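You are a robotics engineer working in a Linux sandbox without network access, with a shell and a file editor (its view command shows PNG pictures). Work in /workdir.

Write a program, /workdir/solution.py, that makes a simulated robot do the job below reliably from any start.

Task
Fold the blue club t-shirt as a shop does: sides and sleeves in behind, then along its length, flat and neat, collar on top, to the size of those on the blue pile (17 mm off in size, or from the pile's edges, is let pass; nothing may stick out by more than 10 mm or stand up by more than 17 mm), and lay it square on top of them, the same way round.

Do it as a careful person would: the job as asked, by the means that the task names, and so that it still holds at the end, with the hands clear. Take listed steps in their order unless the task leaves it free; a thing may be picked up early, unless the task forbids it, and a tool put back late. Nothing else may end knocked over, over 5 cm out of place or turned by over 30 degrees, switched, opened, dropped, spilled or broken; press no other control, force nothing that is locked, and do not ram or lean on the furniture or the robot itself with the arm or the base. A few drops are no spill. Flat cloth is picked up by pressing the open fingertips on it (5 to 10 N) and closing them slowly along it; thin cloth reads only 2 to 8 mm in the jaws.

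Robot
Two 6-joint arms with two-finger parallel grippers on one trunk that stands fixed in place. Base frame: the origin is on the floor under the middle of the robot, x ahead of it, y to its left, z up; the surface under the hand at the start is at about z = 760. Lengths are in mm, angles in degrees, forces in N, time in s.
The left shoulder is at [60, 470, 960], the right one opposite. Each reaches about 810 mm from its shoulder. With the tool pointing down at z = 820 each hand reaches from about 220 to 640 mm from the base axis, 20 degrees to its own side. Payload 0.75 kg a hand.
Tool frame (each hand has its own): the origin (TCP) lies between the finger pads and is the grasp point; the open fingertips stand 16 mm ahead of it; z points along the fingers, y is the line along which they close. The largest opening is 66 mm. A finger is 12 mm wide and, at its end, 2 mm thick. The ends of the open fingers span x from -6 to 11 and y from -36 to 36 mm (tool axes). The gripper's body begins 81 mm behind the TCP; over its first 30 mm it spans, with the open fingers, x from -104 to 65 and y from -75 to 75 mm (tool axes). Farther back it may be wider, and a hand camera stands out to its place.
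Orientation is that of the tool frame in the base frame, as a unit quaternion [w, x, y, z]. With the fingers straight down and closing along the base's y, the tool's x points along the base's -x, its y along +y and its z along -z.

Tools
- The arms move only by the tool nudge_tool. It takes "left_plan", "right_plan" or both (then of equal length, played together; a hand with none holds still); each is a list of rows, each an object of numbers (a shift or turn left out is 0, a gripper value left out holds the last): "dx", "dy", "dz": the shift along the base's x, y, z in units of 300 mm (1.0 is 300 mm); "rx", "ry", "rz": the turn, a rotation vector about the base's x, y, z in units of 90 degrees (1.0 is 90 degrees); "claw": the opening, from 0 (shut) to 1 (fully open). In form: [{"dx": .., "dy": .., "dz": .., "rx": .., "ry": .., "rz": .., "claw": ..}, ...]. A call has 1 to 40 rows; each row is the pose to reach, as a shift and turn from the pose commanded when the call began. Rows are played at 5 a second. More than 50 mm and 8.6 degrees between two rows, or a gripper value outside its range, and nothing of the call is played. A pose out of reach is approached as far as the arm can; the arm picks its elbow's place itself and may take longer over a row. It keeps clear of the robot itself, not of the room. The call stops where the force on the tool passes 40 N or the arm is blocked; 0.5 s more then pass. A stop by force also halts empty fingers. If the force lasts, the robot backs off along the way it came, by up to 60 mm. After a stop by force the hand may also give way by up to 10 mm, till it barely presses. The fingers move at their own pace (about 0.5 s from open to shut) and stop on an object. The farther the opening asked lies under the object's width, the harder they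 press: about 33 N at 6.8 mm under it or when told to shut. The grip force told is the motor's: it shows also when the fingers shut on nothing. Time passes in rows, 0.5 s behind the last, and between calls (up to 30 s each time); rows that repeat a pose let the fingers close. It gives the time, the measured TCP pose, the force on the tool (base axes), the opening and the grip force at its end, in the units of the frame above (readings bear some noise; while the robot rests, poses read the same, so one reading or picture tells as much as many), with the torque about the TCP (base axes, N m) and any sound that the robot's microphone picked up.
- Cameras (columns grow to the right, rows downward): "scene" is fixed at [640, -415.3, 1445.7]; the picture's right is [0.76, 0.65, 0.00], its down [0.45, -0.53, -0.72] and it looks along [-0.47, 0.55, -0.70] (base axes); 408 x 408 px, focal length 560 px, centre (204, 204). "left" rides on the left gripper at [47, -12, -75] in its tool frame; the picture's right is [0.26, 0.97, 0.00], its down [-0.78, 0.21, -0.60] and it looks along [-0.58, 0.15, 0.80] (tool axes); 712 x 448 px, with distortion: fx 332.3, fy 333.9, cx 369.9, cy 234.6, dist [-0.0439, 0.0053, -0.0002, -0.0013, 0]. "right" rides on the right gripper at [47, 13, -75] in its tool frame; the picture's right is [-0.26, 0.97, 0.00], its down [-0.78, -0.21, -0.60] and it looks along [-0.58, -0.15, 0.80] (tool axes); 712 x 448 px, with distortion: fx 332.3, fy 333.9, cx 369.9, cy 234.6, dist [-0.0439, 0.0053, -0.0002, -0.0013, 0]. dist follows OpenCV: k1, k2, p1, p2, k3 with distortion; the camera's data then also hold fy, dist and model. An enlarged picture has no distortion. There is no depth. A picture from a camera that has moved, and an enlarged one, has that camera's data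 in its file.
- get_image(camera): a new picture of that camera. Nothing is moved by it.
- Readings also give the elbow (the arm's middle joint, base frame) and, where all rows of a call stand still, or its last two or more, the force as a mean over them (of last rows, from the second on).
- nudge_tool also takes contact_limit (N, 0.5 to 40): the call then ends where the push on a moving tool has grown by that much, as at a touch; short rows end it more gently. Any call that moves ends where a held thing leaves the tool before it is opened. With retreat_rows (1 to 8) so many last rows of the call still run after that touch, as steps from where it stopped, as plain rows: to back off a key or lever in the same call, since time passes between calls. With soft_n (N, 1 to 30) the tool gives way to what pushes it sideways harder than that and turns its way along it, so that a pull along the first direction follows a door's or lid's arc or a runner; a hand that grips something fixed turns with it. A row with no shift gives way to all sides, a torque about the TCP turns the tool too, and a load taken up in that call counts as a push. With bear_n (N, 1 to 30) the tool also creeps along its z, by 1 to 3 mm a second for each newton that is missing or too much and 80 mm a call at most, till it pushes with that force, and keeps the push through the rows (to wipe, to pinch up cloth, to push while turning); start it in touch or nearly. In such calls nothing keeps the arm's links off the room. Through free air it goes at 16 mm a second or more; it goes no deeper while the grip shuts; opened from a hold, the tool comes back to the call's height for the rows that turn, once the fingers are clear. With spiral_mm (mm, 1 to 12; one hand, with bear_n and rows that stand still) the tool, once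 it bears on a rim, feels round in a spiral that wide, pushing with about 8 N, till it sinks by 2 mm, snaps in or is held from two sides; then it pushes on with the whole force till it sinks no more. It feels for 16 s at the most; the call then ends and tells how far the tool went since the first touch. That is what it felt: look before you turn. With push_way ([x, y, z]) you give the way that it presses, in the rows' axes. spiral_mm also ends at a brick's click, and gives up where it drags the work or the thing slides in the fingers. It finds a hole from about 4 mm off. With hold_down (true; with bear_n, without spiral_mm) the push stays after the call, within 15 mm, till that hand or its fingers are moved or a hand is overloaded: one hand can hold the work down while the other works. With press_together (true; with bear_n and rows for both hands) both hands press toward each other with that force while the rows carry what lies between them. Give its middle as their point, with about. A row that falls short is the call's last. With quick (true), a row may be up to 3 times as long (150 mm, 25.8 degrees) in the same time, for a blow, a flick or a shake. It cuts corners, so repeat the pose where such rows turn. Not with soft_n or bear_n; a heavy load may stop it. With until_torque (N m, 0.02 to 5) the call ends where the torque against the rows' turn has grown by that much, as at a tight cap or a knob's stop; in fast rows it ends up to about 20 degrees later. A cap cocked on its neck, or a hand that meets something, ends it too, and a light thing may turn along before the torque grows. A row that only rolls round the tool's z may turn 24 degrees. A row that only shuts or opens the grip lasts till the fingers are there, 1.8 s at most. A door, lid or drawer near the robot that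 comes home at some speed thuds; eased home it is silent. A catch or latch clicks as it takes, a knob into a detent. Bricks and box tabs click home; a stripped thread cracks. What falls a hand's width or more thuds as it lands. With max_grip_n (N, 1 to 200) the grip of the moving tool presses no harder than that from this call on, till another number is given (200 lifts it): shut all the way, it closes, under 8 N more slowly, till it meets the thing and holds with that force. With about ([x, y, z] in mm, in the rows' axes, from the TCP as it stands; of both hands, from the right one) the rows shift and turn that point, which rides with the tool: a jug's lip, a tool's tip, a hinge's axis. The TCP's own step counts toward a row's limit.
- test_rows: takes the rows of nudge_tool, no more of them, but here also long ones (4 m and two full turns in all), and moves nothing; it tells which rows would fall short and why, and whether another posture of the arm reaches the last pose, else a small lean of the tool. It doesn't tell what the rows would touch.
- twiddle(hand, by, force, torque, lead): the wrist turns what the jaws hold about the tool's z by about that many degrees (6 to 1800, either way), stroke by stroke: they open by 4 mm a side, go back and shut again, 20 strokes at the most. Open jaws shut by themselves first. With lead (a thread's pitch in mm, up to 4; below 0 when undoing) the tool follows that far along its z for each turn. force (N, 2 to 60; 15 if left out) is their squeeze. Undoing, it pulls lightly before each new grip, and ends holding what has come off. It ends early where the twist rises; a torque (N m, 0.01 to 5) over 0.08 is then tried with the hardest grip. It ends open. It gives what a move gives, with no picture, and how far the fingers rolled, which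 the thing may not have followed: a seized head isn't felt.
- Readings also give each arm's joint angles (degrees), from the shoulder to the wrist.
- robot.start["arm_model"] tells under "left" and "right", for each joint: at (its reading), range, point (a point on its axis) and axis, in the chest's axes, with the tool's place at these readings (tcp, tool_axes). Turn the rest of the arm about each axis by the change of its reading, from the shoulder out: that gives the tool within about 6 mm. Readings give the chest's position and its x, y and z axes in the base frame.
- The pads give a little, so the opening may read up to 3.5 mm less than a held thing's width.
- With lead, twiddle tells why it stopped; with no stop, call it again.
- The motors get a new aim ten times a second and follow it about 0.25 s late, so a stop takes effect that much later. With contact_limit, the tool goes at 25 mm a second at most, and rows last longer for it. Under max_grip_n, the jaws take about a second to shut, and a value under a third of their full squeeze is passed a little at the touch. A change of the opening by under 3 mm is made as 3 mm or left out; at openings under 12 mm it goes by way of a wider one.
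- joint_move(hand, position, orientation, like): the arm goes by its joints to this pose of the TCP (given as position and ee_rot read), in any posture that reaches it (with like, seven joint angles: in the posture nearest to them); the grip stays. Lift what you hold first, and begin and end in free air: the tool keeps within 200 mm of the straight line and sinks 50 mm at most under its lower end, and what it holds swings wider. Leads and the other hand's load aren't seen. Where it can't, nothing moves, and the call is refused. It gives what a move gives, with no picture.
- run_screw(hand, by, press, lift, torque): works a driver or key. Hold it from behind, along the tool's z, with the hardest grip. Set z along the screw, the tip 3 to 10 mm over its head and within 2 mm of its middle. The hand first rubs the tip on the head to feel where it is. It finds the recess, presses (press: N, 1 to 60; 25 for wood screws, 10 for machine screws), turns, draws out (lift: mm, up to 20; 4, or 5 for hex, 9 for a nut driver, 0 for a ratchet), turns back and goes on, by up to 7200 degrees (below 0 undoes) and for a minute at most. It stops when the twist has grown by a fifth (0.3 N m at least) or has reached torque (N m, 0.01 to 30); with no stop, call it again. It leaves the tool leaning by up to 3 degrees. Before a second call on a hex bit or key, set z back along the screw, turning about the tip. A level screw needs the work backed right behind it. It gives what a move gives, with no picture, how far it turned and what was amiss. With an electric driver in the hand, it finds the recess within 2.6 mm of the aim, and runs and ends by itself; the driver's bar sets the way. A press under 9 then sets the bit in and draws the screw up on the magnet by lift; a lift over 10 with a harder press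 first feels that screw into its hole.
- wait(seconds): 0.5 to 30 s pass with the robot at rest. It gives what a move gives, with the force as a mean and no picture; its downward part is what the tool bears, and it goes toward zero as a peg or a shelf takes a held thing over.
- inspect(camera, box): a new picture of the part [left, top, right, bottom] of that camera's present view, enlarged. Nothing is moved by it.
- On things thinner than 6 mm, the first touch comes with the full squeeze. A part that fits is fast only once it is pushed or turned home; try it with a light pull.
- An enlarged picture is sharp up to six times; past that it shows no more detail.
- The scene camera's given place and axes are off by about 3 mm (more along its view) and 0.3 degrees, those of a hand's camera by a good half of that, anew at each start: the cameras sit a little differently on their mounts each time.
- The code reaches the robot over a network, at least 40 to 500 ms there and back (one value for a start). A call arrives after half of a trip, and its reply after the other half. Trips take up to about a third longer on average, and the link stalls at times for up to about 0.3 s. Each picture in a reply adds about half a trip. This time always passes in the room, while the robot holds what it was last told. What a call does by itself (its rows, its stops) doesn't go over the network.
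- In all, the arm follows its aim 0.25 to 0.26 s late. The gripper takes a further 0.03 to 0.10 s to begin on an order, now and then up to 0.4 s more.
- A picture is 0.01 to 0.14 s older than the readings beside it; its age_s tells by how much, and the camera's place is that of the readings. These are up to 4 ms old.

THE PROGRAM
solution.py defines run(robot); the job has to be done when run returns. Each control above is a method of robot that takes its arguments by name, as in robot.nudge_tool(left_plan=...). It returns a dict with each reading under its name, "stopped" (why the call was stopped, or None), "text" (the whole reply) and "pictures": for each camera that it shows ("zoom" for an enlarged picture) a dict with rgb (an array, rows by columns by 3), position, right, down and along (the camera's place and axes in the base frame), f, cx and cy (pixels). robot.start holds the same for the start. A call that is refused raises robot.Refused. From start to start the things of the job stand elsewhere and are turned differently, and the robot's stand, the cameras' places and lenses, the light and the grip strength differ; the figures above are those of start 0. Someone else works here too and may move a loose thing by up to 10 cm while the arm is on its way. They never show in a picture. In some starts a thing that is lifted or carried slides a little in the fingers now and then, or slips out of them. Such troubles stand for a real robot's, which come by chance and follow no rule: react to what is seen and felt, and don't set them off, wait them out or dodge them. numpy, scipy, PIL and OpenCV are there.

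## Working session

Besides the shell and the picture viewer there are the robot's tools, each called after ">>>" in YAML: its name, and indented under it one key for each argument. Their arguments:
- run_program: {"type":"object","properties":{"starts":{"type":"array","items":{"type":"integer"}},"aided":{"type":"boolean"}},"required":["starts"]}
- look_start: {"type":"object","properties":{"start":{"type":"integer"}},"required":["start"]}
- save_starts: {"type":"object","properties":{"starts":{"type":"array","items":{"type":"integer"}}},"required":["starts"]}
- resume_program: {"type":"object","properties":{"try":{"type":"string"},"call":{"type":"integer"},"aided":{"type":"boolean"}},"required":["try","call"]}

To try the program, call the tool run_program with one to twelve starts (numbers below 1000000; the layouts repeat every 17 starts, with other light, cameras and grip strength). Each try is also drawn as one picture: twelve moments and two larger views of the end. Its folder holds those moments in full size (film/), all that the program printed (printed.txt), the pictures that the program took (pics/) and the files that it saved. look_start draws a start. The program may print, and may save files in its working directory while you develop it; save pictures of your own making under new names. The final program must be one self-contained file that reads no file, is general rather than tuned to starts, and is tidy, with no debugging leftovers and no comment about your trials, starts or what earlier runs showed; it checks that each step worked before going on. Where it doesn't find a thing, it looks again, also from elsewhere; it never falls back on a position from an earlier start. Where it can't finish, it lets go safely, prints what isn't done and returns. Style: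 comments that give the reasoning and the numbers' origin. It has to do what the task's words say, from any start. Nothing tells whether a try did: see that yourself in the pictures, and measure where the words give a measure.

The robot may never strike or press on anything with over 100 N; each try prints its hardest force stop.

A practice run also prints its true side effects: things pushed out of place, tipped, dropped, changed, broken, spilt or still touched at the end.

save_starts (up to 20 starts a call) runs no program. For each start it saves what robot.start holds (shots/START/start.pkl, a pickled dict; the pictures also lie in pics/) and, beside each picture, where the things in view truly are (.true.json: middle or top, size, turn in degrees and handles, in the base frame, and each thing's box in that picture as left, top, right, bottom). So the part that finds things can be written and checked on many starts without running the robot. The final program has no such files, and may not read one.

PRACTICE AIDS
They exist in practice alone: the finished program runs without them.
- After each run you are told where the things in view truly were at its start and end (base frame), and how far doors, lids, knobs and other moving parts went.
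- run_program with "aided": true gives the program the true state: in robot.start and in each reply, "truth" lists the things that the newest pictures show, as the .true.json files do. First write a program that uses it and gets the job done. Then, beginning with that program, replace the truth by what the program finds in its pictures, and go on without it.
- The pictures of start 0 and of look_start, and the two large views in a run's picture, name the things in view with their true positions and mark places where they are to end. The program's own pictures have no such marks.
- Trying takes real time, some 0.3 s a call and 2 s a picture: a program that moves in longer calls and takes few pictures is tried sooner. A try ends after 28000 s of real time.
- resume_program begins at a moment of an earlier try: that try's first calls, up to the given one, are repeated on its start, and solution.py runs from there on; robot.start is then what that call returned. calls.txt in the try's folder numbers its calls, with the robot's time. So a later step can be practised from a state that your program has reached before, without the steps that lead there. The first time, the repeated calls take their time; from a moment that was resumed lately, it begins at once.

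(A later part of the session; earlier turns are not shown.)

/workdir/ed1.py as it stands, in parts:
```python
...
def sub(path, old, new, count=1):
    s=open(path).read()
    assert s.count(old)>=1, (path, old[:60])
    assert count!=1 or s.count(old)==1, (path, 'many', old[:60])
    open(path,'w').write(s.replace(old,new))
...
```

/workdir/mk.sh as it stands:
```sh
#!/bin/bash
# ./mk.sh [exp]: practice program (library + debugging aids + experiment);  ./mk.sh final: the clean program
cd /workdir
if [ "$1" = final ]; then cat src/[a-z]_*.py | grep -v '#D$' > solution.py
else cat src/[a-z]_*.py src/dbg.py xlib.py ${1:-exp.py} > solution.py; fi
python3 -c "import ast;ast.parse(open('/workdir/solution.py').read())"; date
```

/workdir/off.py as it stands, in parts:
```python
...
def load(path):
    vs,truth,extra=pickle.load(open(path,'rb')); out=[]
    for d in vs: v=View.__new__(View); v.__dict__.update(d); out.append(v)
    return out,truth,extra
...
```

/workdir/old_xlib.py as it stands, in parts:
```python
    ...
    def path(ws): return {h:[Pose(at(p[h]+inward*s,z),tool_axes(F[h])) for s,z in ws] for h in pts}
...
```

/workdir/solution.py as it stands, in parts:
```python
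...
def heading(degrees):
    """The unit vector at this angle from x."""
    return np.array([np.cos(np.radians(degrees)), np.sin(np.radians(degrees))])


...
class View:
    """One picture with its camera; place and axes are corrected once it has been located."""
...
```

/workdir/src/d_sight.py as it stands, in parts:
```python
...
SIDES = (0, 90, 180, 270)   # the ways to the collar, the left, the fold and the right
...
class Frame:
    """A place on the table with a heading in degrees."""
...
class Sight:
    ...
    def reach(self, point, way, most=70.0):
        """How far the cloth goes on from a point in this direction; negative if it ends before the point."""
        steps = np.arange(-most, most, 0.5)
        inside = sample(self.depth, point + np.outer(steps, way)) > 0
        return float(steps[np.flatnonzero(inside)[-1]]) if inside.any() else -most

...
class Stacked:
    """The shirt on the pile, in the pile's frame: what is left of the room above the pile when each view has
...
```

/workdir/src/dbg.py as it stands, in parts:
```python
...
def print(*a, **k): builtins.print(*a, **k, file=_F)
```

View /workdir/v/m.png

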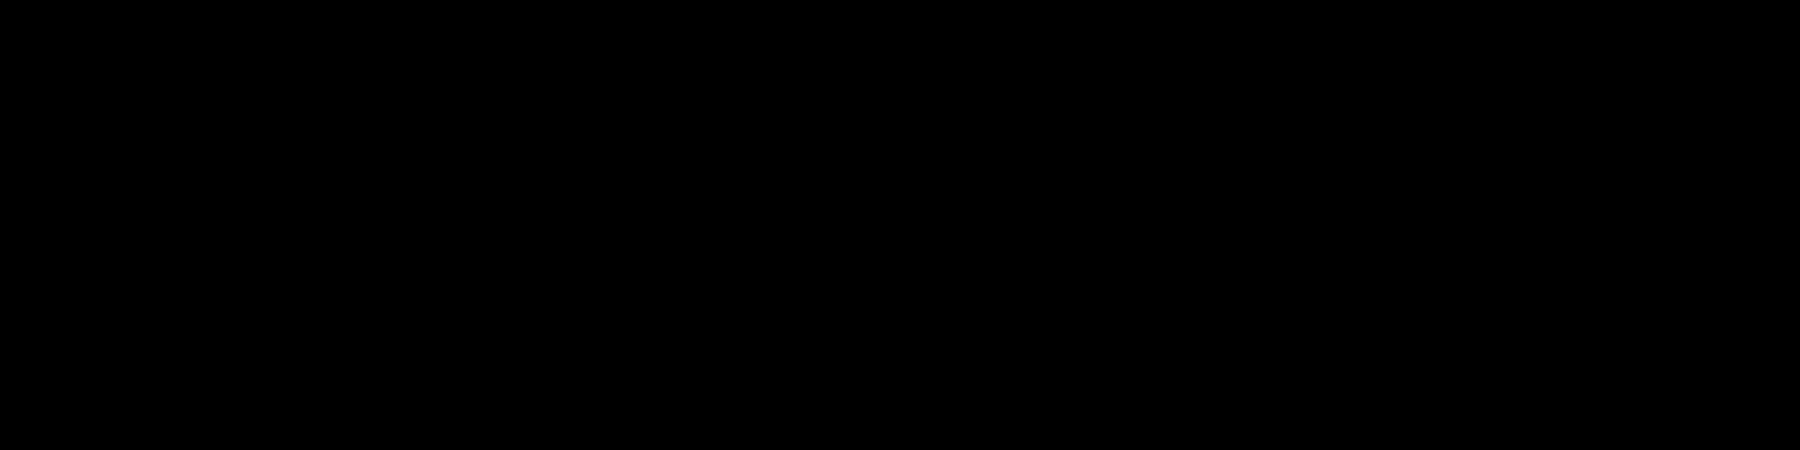

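```bash
cd /workdir; ls -la solution.py; diff solution.py old/061/solution.py; python3 -m py_compile solution.py && echo ok; wc -l solution.py; ls runs/061_start141 runs/061_start145; ls runs/061_start141/pics | tail -15; ls runs/061_start145/pics | tail -15; cat t80.py
```

```text
-rw-r--r-- 1 agent agent 105308 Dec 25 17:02 solution.py
343c343
< ROBOT_TIME, REAL_TIME = 5500.0, 26000.0
---
> ROBOT_TIME, REAL_TIME = 5500.0, 6750.0
ok
1970 solution.py
runs/061_start141:
calls.txt
film
film.png
pics
printed.txt
solution.py

runs/061_start145:
calls.txt
film
film.png
pics
printed.txt
solution.py
393_left.png
396_left.json
396_left.png
398_left.json
398_left.png
400_left.json
400_left.png
402_left.json
402_left.png
406_left.json
406_left.png
409_left.json
409_left.png
411_left.json
411_left.png
332_right.png
336_left.json
336_left.png
338_left.json
338_left.png
341_left.json
341_left.png
343_left.json
343_left.png
345_left.json
345_left.png
348_left.json
348_left.png
350_left.json
350_left.png
exec(open('off.py').read())
import builtins,json
from multiprocessing import Pool
print=lambda *a,**k:None
def view(f):
    j=json.load(open(f[:-4]+'.json')); j['rgb']=cv2.imread(f)[...,::-1].copy(); cam=f[:-4].split('_')[-1]
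    return View(j,cam,None if cam=='scene' else 66)
def carry(v,u):
    turn=u.axes@u.told_axes.T; v.axes=turn@v.told_axes; v.place=v.told_place+(u.place-u.told_place)
def go(d):
    try:
        F=sorted(glob.glob(d+'/pics/*.png'),key=lambda f:int(os.path.basename(f).split('_')[0]))
        cams=''.join(os.path.basename(f).split('_')[1][0] for f in F); z=[json.load(open(f[:-4]+'.json'))['position'][2] for f in F]
        M=TableMap([view(f) for f in F[:7]])
        ex=[i for i in range(7,len(F)) if cams[i:i+5]=='lllrr' and z[i+4]<930]
        e=ex[-1]; p=cams.rfind('lllr',0,ex[0])
        def loc(fs):
            V=[view(f) for f in fs]
            for k,v in enumerate(V):
                if k==4: carry(v,V[3])
                if M.locate(v,40): M.add(v,True)
            return V
        P=find_pile(loc(F[p:p+2])); V=loc(F[e:e+5]); S=Stacked(V,P); over=S.reach-PILE_REACH
        r='exams %d over %s size %s tags %s h %d askew %s located %s'%(len(ex),over,over[:2]+over[2:],S.tags,S.height,S.askew and round(S.askew,1),[int(v.located) for v in V])
        im,_=top_view(V[:2],62); im=np.ascontiguousarray(im[...,::-1])
        T=np.float32([to_cells(P((150,150))),to_cells(P((150,-150))),to_cells(P((-150,150)))])
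        im=cv2.warpAffine(im,cv2.getAffineTransform(T,np.float32([(0,0),(450,0),(0,450)])),(450,450),flags=cv2.INTER_CUBIC)
        cv2.rectangle(im,(int(1.5*(150-94.5)),int(1.5*(150-114.5))),(int(1.5*(150+94.5)),int(1.5*(150+114.5))),(0,255,255),1)
        cv2.putText(im,f"{d[-3:]} h={S.height:.0f}",(4,442),0,0.7,(0,255,255),2)
        c=at(P.origin,55); R=[]
        for v in (V[2],V[4]):
            a=unit(c-v.place); rr=unit(np.cross(a,UP)); dn=np.cross(a,rr); X,Y=np.meshgrid(np.linspace(-170,170,450),np.linspace(-85,85,225))
            R.append(cv2.remap(v.rgb,np.float32(v.project(c+X[...,None]*rr+Y[...,None]*dn)),None,cv2.INTER_CUBIC)[...,::-1])
        pickle.dump(([v.__dict__ for v in V],None,dict(pile=(P.origin,P.angle),F=F,e=e,p=p)),open('v/final%s.views'%d[-3:],'wb'))
        return d[-3:],r,np.hstack([im,np.vstack(R)])
    except Exception as x:
        return d[-3:],repr(x),np.zeros((450,900,3),np.uint8)
R=Pool(2).map(go,sorted(glob.glob('runs/061_start*')),1)
for r in R: builtins.print(*r[:2])
cv2.imwrite('v/m.png',np.vstack([np.hstack([r[2] for r in R[i:i+2]]) for i in range(0,10,2)]))
```

```bash
cd /workdir; grep -n "tags" solution.py; cat t82.py
```

```text
1069:        self.tags = self.reach - [(grid[core] @ heading(way)).max() for way in SIDES]
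1910:            if np.abs(over).max() <= MOST_OFF - 1.25 * margin and seen.tags.max() <= MOST_TAG - margin / 2:
1913:            shifts = np.maximum((over - np.roll(over, 2)) / 2, seen.tags - 4) * (0, 1, 1, 1)
exec(open('off.py').read())
for f,P,reach,tags,h,askew in pickle.load(open('v/exams.pkl','rb')):
    out=[]
    for way in SIDES[1:]:
        o,t=P@heading(way),np.round(P@across(heading(way))); ts=np.unique(t); prof=np.array([o[t==x].max() for x in ts])
        out.append((prof.max()-np.median(prof),prof.max()-np.percentile(prof,65)))
    over=reach-PILE_REACH
    ok=h<=38 and np.abs(over).max()<=12 and np.abs(over[:2]+over[2:]).max()<=14 and abs(askew or 99)<=8
    print(f[-24:-6].replace('_exam',''),over,'h',int(h),'ask',round(askew or 99),'tags',tags,'med',np.array(out)[:,0],'p65',np.array(out)[:,1],'OK' if ok else '')
```

```bash
cd /workdir; sed -n 1030,1100p solution.py; sed -n 1875,1970p solution.py; for s in 141 145; do python3 - <<E
import glob,os,json
F=sorted(glob.glob('runs/061_start$s/pics/*.png'),key=lambda f:int(os.path.basename(f).split('_')[0]))
print($s,[(os.path.basename(f)[:-4],round(json.load(open(f[:-4]+'.json'))['position'][2])) for f in F[-26:]])
E
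tail -12 runs/061_start$s/printed.txt; done
```

```text
        self.front = (cells_in(frame(SHIRT_PRINT)) & sight.cloth & ~sight.blue).sum() * CELL ** 2 > 200


def flat_side(sight):
    """The lie of a sleeve with its shoulder and the collar, and its side (1 or -1); None if none lies flat."""
    part = np.vstack([SHIRT[1:11], [(380, -60), (330, 10), (260, 110)]])
    lie, side = min(((Lie(sight, part * (1, side)), side) for side in (1, -1)), key=lambda known: known[0].misfit)
    return (lie, side) if lie.misfit < 3.8 else None   # the mean error of a flat edge is under 2.5 cells


class Stacked:
    """The shirt on the pile, in the pile's frame: what is left of the room above the pile when each view has
    cut away all that isn't blue in it. The first view is from straight above."""

    STEP = 2.0
    HEIGHTS = np.arange(PILE_TOP + 10, PILE_TOP + 71, STEP)

    def __init__(self, views, pile):
        grid = np.dstack(np.mgrid[-180:181:self.STEP, -160:161:self.STEP])
        points = np.float32([np.dstack([pile(grid), np.full(grid.shape[:2], TABLE_Z + height)]) for height in self.HEIGHTS])
        solid = np.ones(points.shape[:3], bool)
        for view in views:
            colours = cv2.GaussianBlur(view.rgb, (0, 0), 0.7)
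            pixels = np.ascontiguousarray(view.project(points).reshape(-1, grid.shape[1], 2), np.float32)
            # Of all that is blue in the picture, the shirt is what most of the room just above the pile shows.
            labels, count = ndimage.label(grow(shrink(blueness(colours) > BLUE * np.clip(colours.max(2) / 70, 0.35, 1), 1), 1))
            shown = cv2.remap(np.float32(labels), pixels[:len(grid)], None, cv2.INTER_NEAREST)[np.abs(grid).max(2) < PILE_WIDTH / 2]
            body = labels == 1 + np.argmax(np.bincount(np.int32(shown), minlength=count + 2)[1:])
            free = np.uint8(view.clear & ~ndimage.binary_fill_holes(shrink(grow(body, 5), 5)))
            if view is not views[0] and body.any():   # from the side, the print may lie on the skyline
                cv2.fillConvexPoly(free, cv2.convexHull(cv2.findNonZero(np.uint8(body))), 0)
            solid &= cv2.remap(free, pixels, None, cv2.INTER_NEAREST).reshape(solid.shape) == 0
        foot = largest_part(grow(shrink(solid[0], 2), 2))
        core = grow(shrink(foot, 9), 9)   # without what is narrower than 36 mm
        if core.sum() * self.STEP ** 2 < 0.6 * PILE_LENGTH * PILE_WIDTH:
            raise Trouble("the shirt does not cover the pile")
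        self.points = grid[foot]
        # How far it reaches toward the collar, the left, the fold and the right; and how much of that is a mere tag.
        self.reach = np.array([(self.points @ heading(way)).max() for way in SIDES])
        self.tags = self.reach - [(grid[core] @ heading(way)).max() for way in SIDES]
        # The height over the pile that 20 columns (80 mm2) reach, so that a stray one doesn't count.
        self.height = float(np.sort(solid.cumprod(0).sum(0)[foot])[-20] - 1) * self.STEP + 10
        # The print is a shuttlecock with a yellow cork and white feathers.
        colours, _ = top_view(views[:1], PILE_TOP + 30)
        red, green, blue = (sample(colours[..., i], pile(self.points)) + 8 for i in range(3))
        inner = shrink(foot, 8)[foot]
        cork = inner & (red > 1.6 * blue) & (green > 0.6 * red)
        self.cork = np.median(self.points[cork], 0) if cork.sum() * self.STEP ** 2 > 150 else None
        feathers = self.points[inner & (red > 0.7 * blue) & ~cork]
        if self.cork is not None:
            feathers = feathers[(np.linalg.norm(feathers - self.cork, axis=1) < 100) & (feathers[:, 0] > self.cork[0])]
        # The way that the printed shuttlecock points is the way to the collar.
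        self.askew = bearing(feathers.mean(0) - self.cork) if self.cork is not None and len(feathers) * self.STEP ** 2 > 1200 else None

    def farthest(self, way):
        """Where along this side the shirt reaches out most."""
        out = self.points @ heading(way)
        return float((self.points[out > out.max() - 5] @ across(heading(way))).mean())


# ---------------------------------------------------------------- handling cloth

# Hand poses (x, y, height, facing, lean) whose pictures together show the whole work place,
# and those that show the pile's side of the table.
OVER_SHIRT = {"left": (325, 195, 420, -60, 0), "right": (350, -445, 435, 105, -12)}
OVER_PILE = {"left": (290, 400, 420, -15, -4), "right": (374, -300, 400, 10, -8)}
LEAST_AREA = 18000.0   # mm2; even folded, the shirt covers more than twice that


def outlook(places, ahead=0.0):
    """The poses for such places, moved ahead by so much."""
        views += self.look(["right"])
        rig.go({"right": low.shifted(UP * 150, JAWS)}, {"right": park})
        return Stacked(views, pile)

    def nudge(self, way, along, start, end):
        """Push the shirt on the pile in by one edge, from `start` to `end`; `way` points out of that edge."""
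        rig, pile, out = self.rig, self.pile, heading(way)
        straight = bearing(pile(out * end) - rig.arms["left"].shoulder[:2])
        facing = straight + wrap(2 * (pile.angle + way - straight)) / 2

        def beside(far, above=0.0):
            return {"left": Pose(at(pile(out * (far + 7) + across(out) * along), PILE_TOP + 4 + above), tool_axes(facing), 56.0)}

        end -= 15   # the cloth gives by that much before it slides
        rig.go(beside(start + 18, 85))
        rig.look("left")
        rig.go(beside(start + 16))
        rig.settle({"left": beside(start + 10)["left"].tip}, 1.5, 1)
        rig.go(beside(end), step=8, fine=True)
        rig.settle({"left": beside(end)["left"].tip}, 1.5, 1)
        rig.go(beside(end + 14, 4), beside(start + 10, 85), fine=True)

    def square_up(self):
        """Check the shirt on the pile against the task's measures; where it lies off the middle, push it there."""
        # The pictures are good to some millimetres, which are kept in hand till time gets short.
        margin = np.interp(self.rig.time_left() / WHOLE_ROUND, (1.3, 2.7), (0.0, 4.0))
        for nudges in range(3):
            seen = self.examine()
            over = seen.reach - PILE_REACH
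            if seen.askew is None or abs(seen.askew) > 12 - margin:
                raise Botched("the shirt's print does not lie square as the pile's does")
            if seen.height > SHIRT_THICKNESS + MOST_RISE + 1.5 * (4 - margin):
                raise Botched("the shirt stands up by %.0f mm" % (seen.height - SHIRT_THICKNESS))
            if np.abs(over[:2] + over[2:]).max() > MOST_OFF + 1 - margin:
                raise Botched("the shirt's size is off the pile's by %s mm" % (over[:2] + over[2:]))
            if np.abs(over).max() <= MOST_OFF - 1.25 * margin and seen.tags.max() <= MOST_TAG - margin / 2:
                return
            # How far each side is to go in. The collar can't be pushed: it would ruck up.
            shifts = np.maximum((over - np.roll(over, 2)) / 2, seen.tags - 4) * (0, 1, 1, 1)
            side = np.argmax(shifts)
            if nudges == 2 or shifts[side] < 4:
                break
            way = SIDES[side]
            self.nudge(way, np.clip(seen.farthest(way), -55, 55) * (way != 180), seen.reach[side], seen.reach[side] - shifts[side])
        raise Botched("the shirt's edges are off the pile's by %s mm" % over)

    def recover(self):
        """After a mishap: let go, take the hands away, and see where things are."""
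        self.put_down()
        self.park()
        if not self.loaded:
            with suppress(Trouble):
                self.see_pile()
        self.survey()

    def work(self):
        """Do the steps in turn. Each begins by checking that the shirt lies as it needs it, so a step that has
        failed is tried once more; after that the shirt is spread again."""
        steps = (self.open_up, self.fold_near, self.fold_far, self.fold_hem, self.stack, self.square_up)
        step, failed, upset = 0, None, False
        while step < len(steps):
            try:
                if upset:
                    self.recover()
                upset = False
                steps[step]()
                step += 1
            except MISHAPS as mishap:
                print("%s: %s" % (steps[step].__name__.replace("_", " "), mishap))
                upset = True
                if self.rig.time_left() < 0:
                    raise
                if steps[step] == self.stack and self.loaded:   # the shirt has been let go; the check will tell
                    step += 1
                elif step >= 2 and failed != step and not isinstance(mishap, Botched):
                    failed = step
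                elif self.rig.time_left() < (WHOLE_ROUND if self.loaded else LAST_STEPS):
                    raise
                else:
                    step, failed = int(step >= 2 and not self.loaded), None


def run(robot):
    job = Stacker(robot)
    try:
        job.look_round()
        job.work()
    except MISHAPS as mishap:
        print("Not done: the shirt does not lie folded on the pile as asked (%s)." % mishap)
        job.put_down()
    try:
        job.bring_home()
    except MISHAPS as mishap:
        print("Not done: the pile is not back in its place (%s)." % mishap)
    with suppress(Trouble):
        job.park()
141 [('347_left', 832), ('349_left', 831), ('352_left', 1187), ('354_left', 1175), ('356_left', 1270), ('357_right', 1307), ('359_left', 873), ('360_right', 906), ('371_left', 1226), ('373_left', 1176), ('375_left', 1070), ('376_right', 992), ('378_right', 844), ('382_left', 896), ('384_left', 866), ('387_left', 866), ('389_left', 867), ('391_left', 872), ('393_left', 880), ('396_left', 1214), ('398_left', 1221), ('400_left', 894), ('402_left', 868), ('406_left', 844), ('409_left', 1197), ('411_left', 1207)]
fold near: the shirt has not come to lie flat
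145 [('287_right', 1304), ('289_left', 1216), ('291_left', 1210), ('293_left', 891), ('295_left', 858), ('298_left', 840), ('301_left', 840), ('303_left', 839), ('306_left', 1182), ('308_left', 1178), ('310_left', 1270), ('311_right', 1301), ('313_left', 883), ('314_right', 911), ('325_left', 1223), ('327_left', 1185), ('329_left', 1070), ('330_right', 994), ('332_right', 847), ('336_left', 909), ('338_left', 882), ('341_left', 863), ('343_left', 868), ('345_left', 870), ('348_left', 1213), ('350_left', 1208)]
open up: the cloth has slipped from the right hand
fold near: the fingers got no hold of the cloth
```

View /workdir/runs/061_start141/film.png

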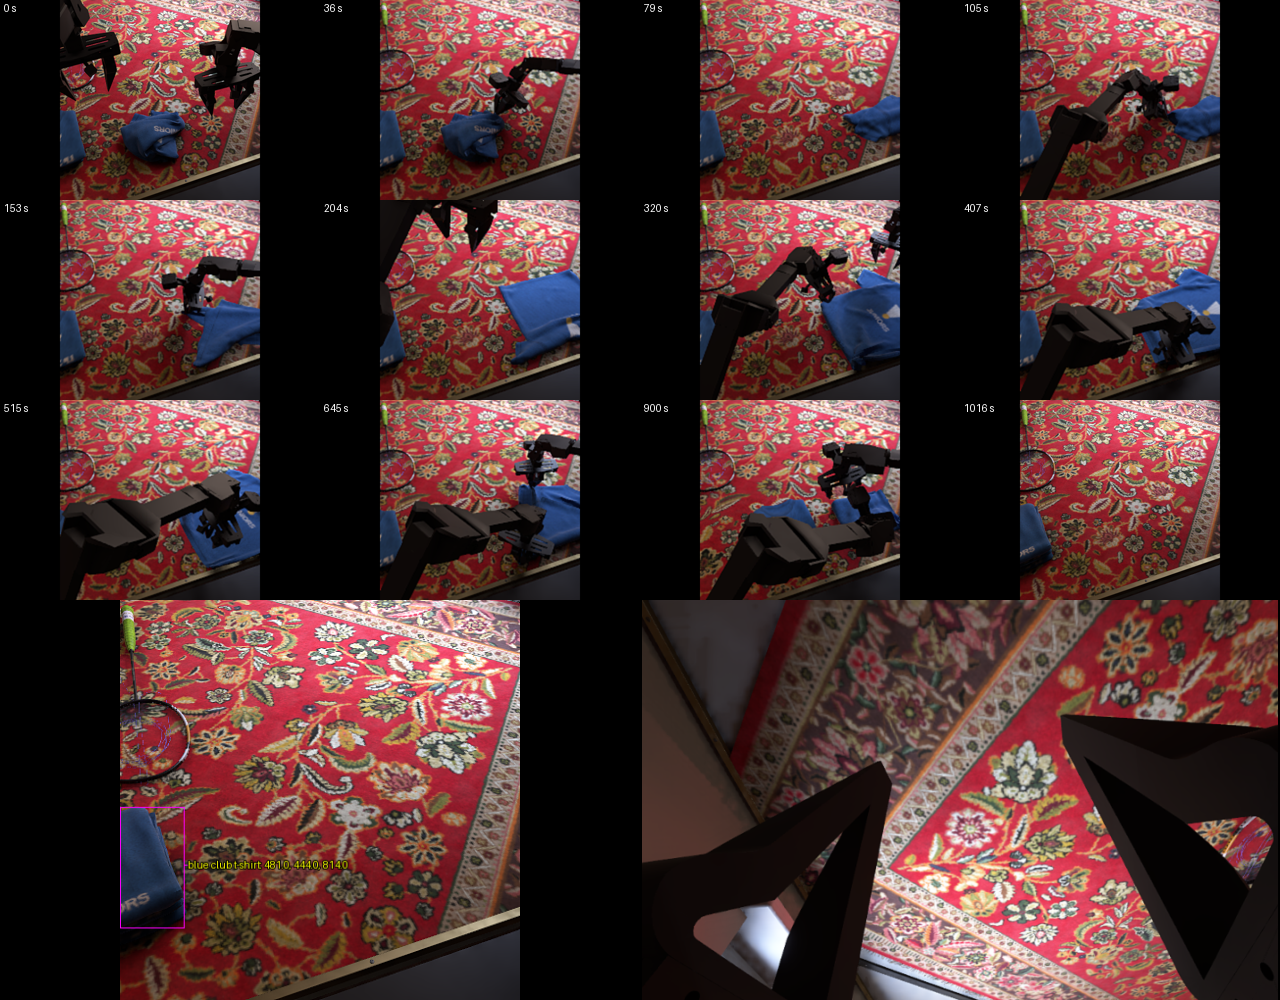

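View /workdir/runs/061_start145/film.png

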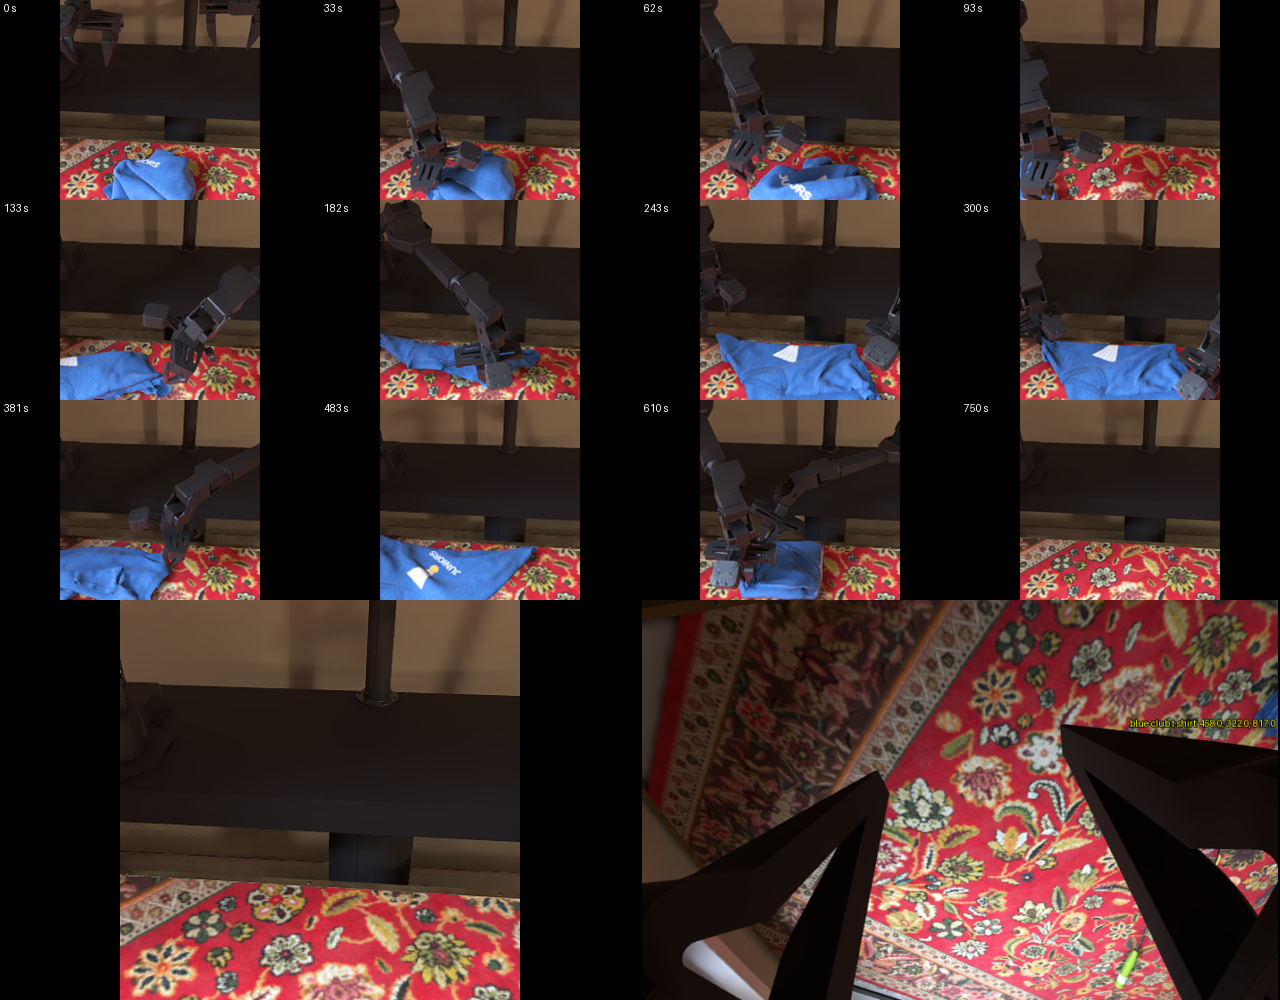

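```bash
cd /workdir; sed -e "s/p=cams.rfind('lllr',0,ex\[0\])/p=cams.rfind('lllr',0,e)/" -e "s#sorted(glob.glob('runs/061_start\*'))#['runs/061_start141','runs/061_start145']#" -e "s/for i in range(0,10,2)/for i in range(0,2,2)/" t80.py > t84.py; time timeout 280 python3 t84.py
```

```text
141 exams 2 over [-10.  -4.   2.   8.] size [-8.  4.] tags [0. 0. 0. 2.] h 34 askew 2.7 located [1, 1, 1, 1, 1]
145 exams 3 over [-4.  4. -4. -6.] size [-8. -2.] tags [2. 0. 2. 0.] h 40 askew -1.1 located [1, 1, 1, 1, 1]
real	0m24.427s
user	0m42.395s
sys	0m1.987s
```

View /workdir/v/m.png

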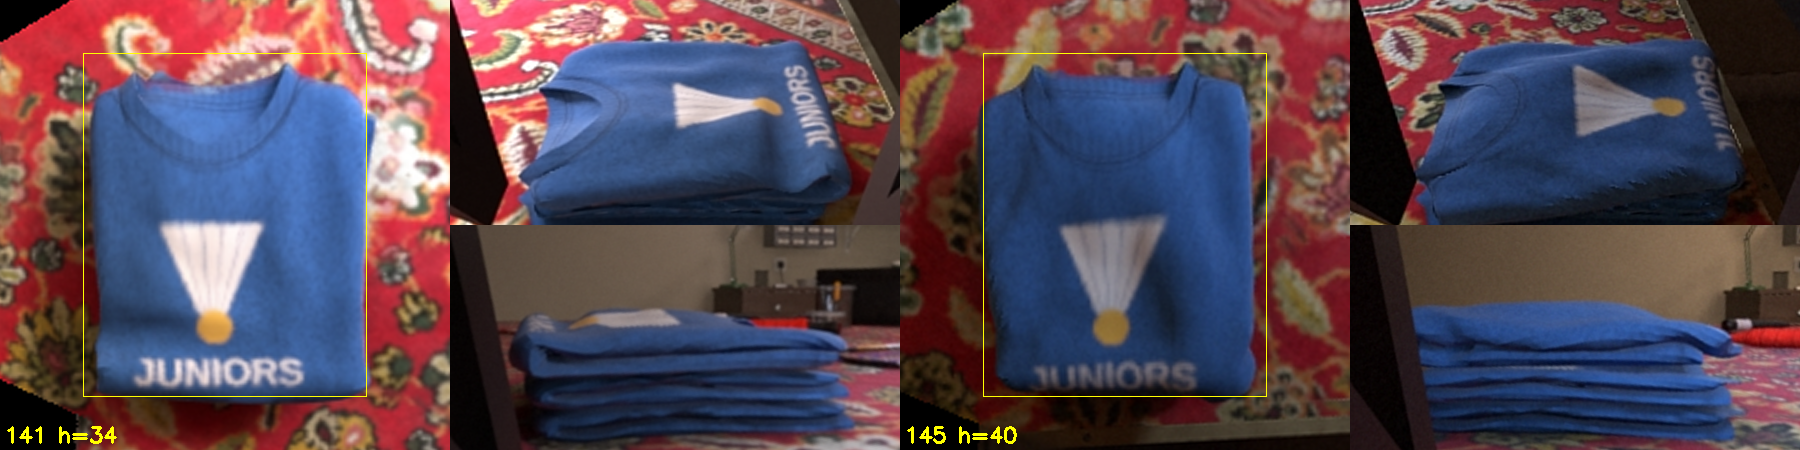

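```bash
cd /workdir; timeout 200 python3 t82.py | grep -E "OK|14[0-9]" | cut -c1-200; cat ed3.py | head -20; grep -n "self.tags" src/*.py; grep -n "MOST_TAG\b\|MOST_RISE\|SHIRT_THICKNESS" solution.py
```

```text
v/final140 [-2.  2. -2.  2.] h 40 ask -3 tags [4. 0. 0. 2.] med [2. 2. 6.] p65 [2. 2. 6.] 
v/final142 [-8. -4.  2. -0.] h 36 ask -1 tags [0. 0. 2. 0.] med [ 4. 14.  8.] p65 [ 2. 12.  6.] OK
v/final143 [-2.  6. -8.  4.] h 40 ask -3 tags [0. 0. 0. 2.] med [ 6. 21.  6.] p65 [4.  5.3 3.6] 
v/final144 [-6.  6. 14.  4.] h 38 ask -6 tags [2. 0. 0. 2.] med [8. 8. 2.] p65 [8. 6. 2.] 
v/final146 [-4.  4. 14.  8.] h 34 ask -7 tags [2. 4. 2. 2.] med [12. 30. 10.] p65 [10. 26.  6.] 
v/final147 [-6. -4. 14. 16.] h 40 ask 1 tags [2. 2. 0. 0.] med [ 8. 14. 26.] p65 [ 6.  10.  21.9] 
v/final148 [-6.  0. -8. -6.] h 54 ask 12 tags [0. 0. 0. 2.] med [12.  9.  4.] p65 [6.  5.7 4. ] 
v/final149 [ 0. -2. 10. 12.] h 40 ask -13 tags [0. 0. 0. 2.] med [ 8. 35. 16.] p65 [ 6. 28. 12.] 
start119/0407 [-10.   0.   8.   0.] h 36 ask 0 tags [0. 0. 0. 0.] med [ 2. 16.  2.] p65 [0.4 8.  2. ] OK
start119/0878 [-6. -2.  6. 12.] h 38 ask 0 tags [0. 0. 0. 2.] med [4. 8. 8.] p65 [2. 4. 8.] OK
start121/0540 [-4. -2. -2.  2.] h 36 ask -1 tags [2. 2. 0. 2.] med [4. 0. 4.] p65 [2. 0. 4.] OK
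start123/0650 [12.  2. -6. -6.] h 36 ask -2 tags [2. 0. 0. 0.] med [6. 4. 0.] p65 [4. 2. 0.] OK
start125/0399 [ 6.  4.  2. -2.] h 36 ask 2 tags [2. 2. 0. 2.] med [15. 10.  6.] p65 [8. 4. 6.] OK
start125/0933 [ 4. -2.  2.  6.] h 38 ask -3 tags [4. 0. 2. 2.] med [ 4. 26. 16.] p65 [ 2. 24. 14.] OK
start102/0409 [-6.  2.  4.  6.] h 34 ask 1 tags [0. 2. 2. 0.] med [8. 4. 2.] p65 [8. 4. 2.] OK
start105/0451 [-4. -4. -4. 10.] h 36 ask -4 tags [2. 0. 4. 2.] med [ 2. 18.  4.] p65 [ 2. 12.  4.] OK
start114/0364 [-4.  2.  0.  0.] h 32 ask 6 tags [0. 0. 2. 0.] med [10. 26.  2.] p65 [ 6. 10.  0.] OK
exec(''.join(open('ed1.py').readlines()[:6]))
A,B,C,D,E,F,G,H=['src/%s.py'%n for n in 'a_head b_view c_arm d_sight e_cloth f_fold g_pile h_stack'.split()]
# ---- behaviour
sub(D,'''        # Grey may be cover, but also print, deep shade or an arm.
        return seen * np.where(blue, 1.0, np.where(tint < -0.25, -4.0, -0.9 * (light > 60))), seen, coarse
''','''        # Grey and brown may be cover, but also print or an arm; black tells nothing.
        dull = (light > 60) | (tint < -0.05)
        return seen * np.where(blue, 1.0, np.where(tint < -0.25, -4.0, -0.9 * dull)), seen, coarse
''')
sub(C,'''    def grip(self, openings, **options):
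        """Move the fingers alone."""
        self.send([{hand: self.arms[hand].aim.shifted(0, opening) for hand, opening in openings.items()}], **options)
''','''    def grip(self, openings):
        """Move the fingers alone. A stop by force halts them; the hand then gives way, and they can go on."""
        for _ in range(2):
            if not self.send([{hand: self.arms[hand].aim.shifted(0, opening) for hand, opening in openings.items()}])["stopped"]:
                break
            for hand in openings:
                self.arms[hand].aim = self.arms[hand].likely_aim(True)
''')
src/d_sight.py:321:        self.tags = self.reach - [(grid[core] @ heading(way)).max() for way in SIDES]
1801:SHIRT_THICKNESS = PILE_TOP / 2
1802:MOST_OFF, MOST_TAG, MOST_RISE = 17.0, 10.0, 17.0   # the task's limits: size and edges, sticking out, standing up
1906:            if seen.height > SHIRT_THICKNESS + MOST_RISE + 1.5 * (4 - margin):
1907:                raise Botched("the shirt stands up by %.0f mm" % (seen.height - SHIRT_THICKNESS))
1910:            if np.abs(over).max() <= MOST_OFF - 1.25 * margin and seen.tags.max() <= MOST_TAG - margin / 2:
```

```bash
cd /workdir; cp solution.py old/solution_before_jut.py; cat > ed4.py <<'E'
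exec(''.join(open('ed1.py').readlines()[:6]))
sub('src/d_sight.py','''        self.tags = self.reach - [(grid[core] @ heading(way)).max() for way in SIDES]
''','''        self.tags = self.reach - [(grid[core] @ heading(way)).max() for way in SIDES]
        # A corner that juts from the left or right is wider than a tag. It shows against the line that two
        # thirds of that side stay within.
        for side in (1, 3):
            outline = np.where(foot, grid @ heading(SIDES[side]), -np.inf).max(1)[foot.any(1)]
            self.tags[side] = max(self.tags[side], self.reach[side] - np.percentile(outline, 65))
''')
E
python3 ed4.py && ./mk.sh final; diff old/061/solution.py solution.py; grep -n "^SIDES" solution.py; cat off.py
cat > t85.py <<'E'
import pickle, glob, numpy as np, importlib.util
from multiprocessing import Pool
spec=importlib.util.spec_from_file_location('sol','solution.py'); S=importlib.util.module_from_spec(spec); spec.loader.exec_module(S)
class U(pickle.Unpickler):
    def find_class(self,m,n):
        return getattr(S,n) if m=='__main__' else super().find_class(m,n)
def go(f):
    D,_,x=U(open(f,'rb')).load(); V=[]
    for d in D:
        v=S.View.__new__(S.View); v.__dict__.update(d); V.append(v)
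    s=S.Stacked(V,S.Frame(*x['pile']))
    return f,s.reach-S.PILE_REACH,s.tags.round(),s.height,round(s.askew,1),s.tags.dtype
for f in sorted(glob.glob('v/final1*.views')): print(*go(f))
E
grep -n "^class " solution.py; time timeout 250 python3 t85.py
```

```text
343c343
< ROBOT_TIME, REAL_TIME = 5500.0, 6750.0
---
> ROBOT_TIME, REAL_TIME = 5500.0, 26000.0
1069a1070,1074
>         # A corner that juts from the left or right is wider than a tag. It shows against the line that two
>         # thirds of that side stay within.
>         for side in (1, 3):
>             outline = np.where(foot, grid @ heading(SIDES[side]), -np.inf).max(1)[foot.any(1)]
>             self.tags[side] = max(self.tags[side], self.reach[side] - np.percentile(outline, 65))
761:SIDES = (0, 90, 180, 270)   # the ways to the collar, the left, the fold and the right
# offline helpers
import pickle,sys,glob,time,os
exec(''.join(open(f).read() for f in sorted(glob.glob('src/[a-z]_*.py'))))
from mont import mont
np.set_printoptions(precision=1,suppress=True,linewidth=170)
def load(path):
    vs,truth,extra=pickle.load(open(path,'rb')); out=[]
    for d in vs: v=View.__new__(View); v.__dict__.update(d); out.append(v)
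    return out,truth,extra
def firsts():
    d={}
    for f in sorted(glob.glob('runs/02[01]_start*/first.views')): d[int(f.split('start')[1].split('/')[0])]=f
    return dict(sorted(d.items()))
def show(im,box=(200,800,-600,650),marks=(),lines=(),label=''):
    im=np.ascontiguousarray(im[...,::-1]) if im.ndim==3 else cv2.cvtColor(np.uint8(im*255 if im.dtype!=np.uint8 else im),cv2.COLOR_GRAY2BGR)
    cols=[(0,255,0),(0,255,255),(255,0,255),(255,255,0),(255,255,255)]
    for k,l in enumerate(lines): cv2.polylines(im,[np.int32(np.round(to_cells(np.array(l))))],True,cols[(k+1)%5],1)
    for k,p in enumerate(marks): cv2.circle(im,tuple(np.int32(np.round(to_cells(p)))),3,cols[k%5],-1)
    (c0,r0),(c1,r1)=np.int32(to_cells(np.array([[box[0],box[2]],[box[1],box[3]]])))
    im=np.ascontiguousarray(im[r0:r1,c0:c1][::-1,::-1]); cv2.putText(im,label,(4,14),0,0.5,(0,255,255),1); return im
class Plot:
    """points are (d, n): d up, n to the right"""
    def __init__(s,d=(-30,450),n=(-270,270),k=2):
        s.d,s.n,s.k=d,n,k; s.im=np.full((int((d[1]-d[0])*k),int((n[1]-n[0])*k),3),255,np.uint8); s.c=0
        for v in range(-600,601,20):
            cv2.line(s.im,s.p((v,n[0])),s.p((v,n[1])),(225,225,225) if v%100 else (160,160,160)); cv2.line(s.im,s.p((d[0],v)),s.p((d[1],v)),(225,225,225) if v%100 else (160,160,160))
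            if v%100==0: cv2.putText(s.im,str(v),s.p((v,n[0])),0,0.4,(0,0,0)); cv2.putText(s.im,str(v),s.p((d[0]+2,v)),0,0.4,(0,0,0))
    def p(s,q): return (int((q[1]-s.n[0])*s.k),int((s.d[1]-q[0])*s.k))
    def line(s,P,col=None,w=1):
        if col is None: s.c+=1; col=[(255,0,0),(0,160,0),(0,0,255),(200,0,200),(0,160,200),(200,160,0),(90,90,90)][s.c%7]
        cv2.polylines(s.im,[np.int32([s.p(q) for q in P])],True,col,w,cv2.LINE_AA)
    def dots(s,P,col=(120,120,120)):
        for q in P: cv2.circle(s.im,s.p(q),1,col,-1)
def rim(mask): return from_cells(max(cv2.findContours(mask.astype(np.uint8),cv2.RETR_EXTERNAL,cv2.CHAIN_APPROX_NONE)[0],key=len)[:,0])
def corners(T):
    t=[t for t in T if t['name'].startswith('blue')][0]; return np.array(t['own_corners']+[t['neck']])[:,:2]
127:class View:
234:class TableMap:
368:class Pose:
397:class Arm:
585:class Trouble(Exception):
589:class Rig:
804:class Frame:
911:class Sight:
1020:class Lie:
1040:class Stacked:
1114:class Bench:
1264:class Hold:
1334:class Folder(Bench):
1678:class Mover(Folder):
1812:class Botched(Trouble):
1816:class Stacker(Mover):
v/final140.views [-2.  2. -2.  2.] [4. 2. 0. 6.] 40.0 -2.5 float64
v/final141.views [-10.  -4.   2.   8.] [0. 2. 0. 6.] 34.0 2.7 float64
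v/final142.views [-8.00000000e+00 -4.00000000e+00  2.00000000e+00 -1.42108547e-14] [0. 2. 2. 6.] 36.0 -1.4 float64
v/final143.views [-2.  6. -8.  4.] [0. 4. 0. 4.] 40.0 -2.7 float64
v/final144.views [-6.  6. 14.  4.] [2. 8. 0. 2.] 38.0 -5.7 float64
v/final145.views [-4.  4. -4. -6.] [2. 4. 2. 2.] 40.0 -1.1 float64
v/final146.views [-4.  4. 14.  8.] [ 2. 10.  2.  6.] 34.0 -6.6 float64
v/final147.views [-6. -4. 14. 16.] [ 2.  6.  0. 22.] 40.0 0.5 float64
v/final148.views [-6.  0. -8. -6.] [0. 6. 0. 4.] 54.0 11.7 float64
v/final149.views [ 0. -2. 10. 12.] [ 0.  6.  0. 12.] 40.0 -13.1 float64
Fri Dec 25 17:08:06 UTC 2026
real	0m10.667s
user	0m10.142s
sys	0m0.922s
```

```bash
cd /tmp && rm -rf chk && mkdir chk && cp /workdir/solution.py chk/ && cd chk && python3 -c "import solution; print(callable(solution.run))"; grep -nE "^import|^from|open\(|pickle|imwrite|imread|truth|TODO|debug" solution.py; grep -n "print(" solution.py; python3 -m pyflakes solution.py 2>&1 | head; sed -n 338,346p solution.py
```

```text
True
14:import re
15:import time
16:from contextlib import suppress
18:import numpy as np
19:import cv2
20:from scipy import ndimage
21:from scipy.optimize import least_squares
22:from scipy.spatial.transform import Rotation
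398:    """One arm's geometry, and the gap between its readings and the truth."""
485:        """Shift and turn from reading to truth, as joint offsets fitted to near and recent sightings."""
493:    def truth_of(self, tcp, axes, opening=None):
606:        return arm.truth_of(arm.tcp, arm.axes, arm.opening)
1948:                print("%s: %s" % (steps[step].__name__.replace("_", " "), mishap))
1968:        print("Not done: the shirt does not lie folded on the pile as asked (%s)." % mishap)
1973:        print("Not done: the pile is not back in its place (%s)." % mishap)
python3.13: No module named pyflakes
MOST_TURN = 138.0   # of a hand from the way that its arm points; the wrist ends at 175, and leaning uses up some
# Friction holds the three big joints still while their aim is within this much of them.
PLAY = np.radians([0.27, 0.62, 0.55])
# The time that the job may take: on the robot's clock, enough to fold the shirt some eight times;
# in real time, less than the 28000 s after which the program is cut off.
ROBOT_TIME, REAL_TIME = 5500.0, 26000.0
UPPER_ARM_KINK = 11.3   # the line shoulder-elbow leans this much more than the shoulder joint reads
```

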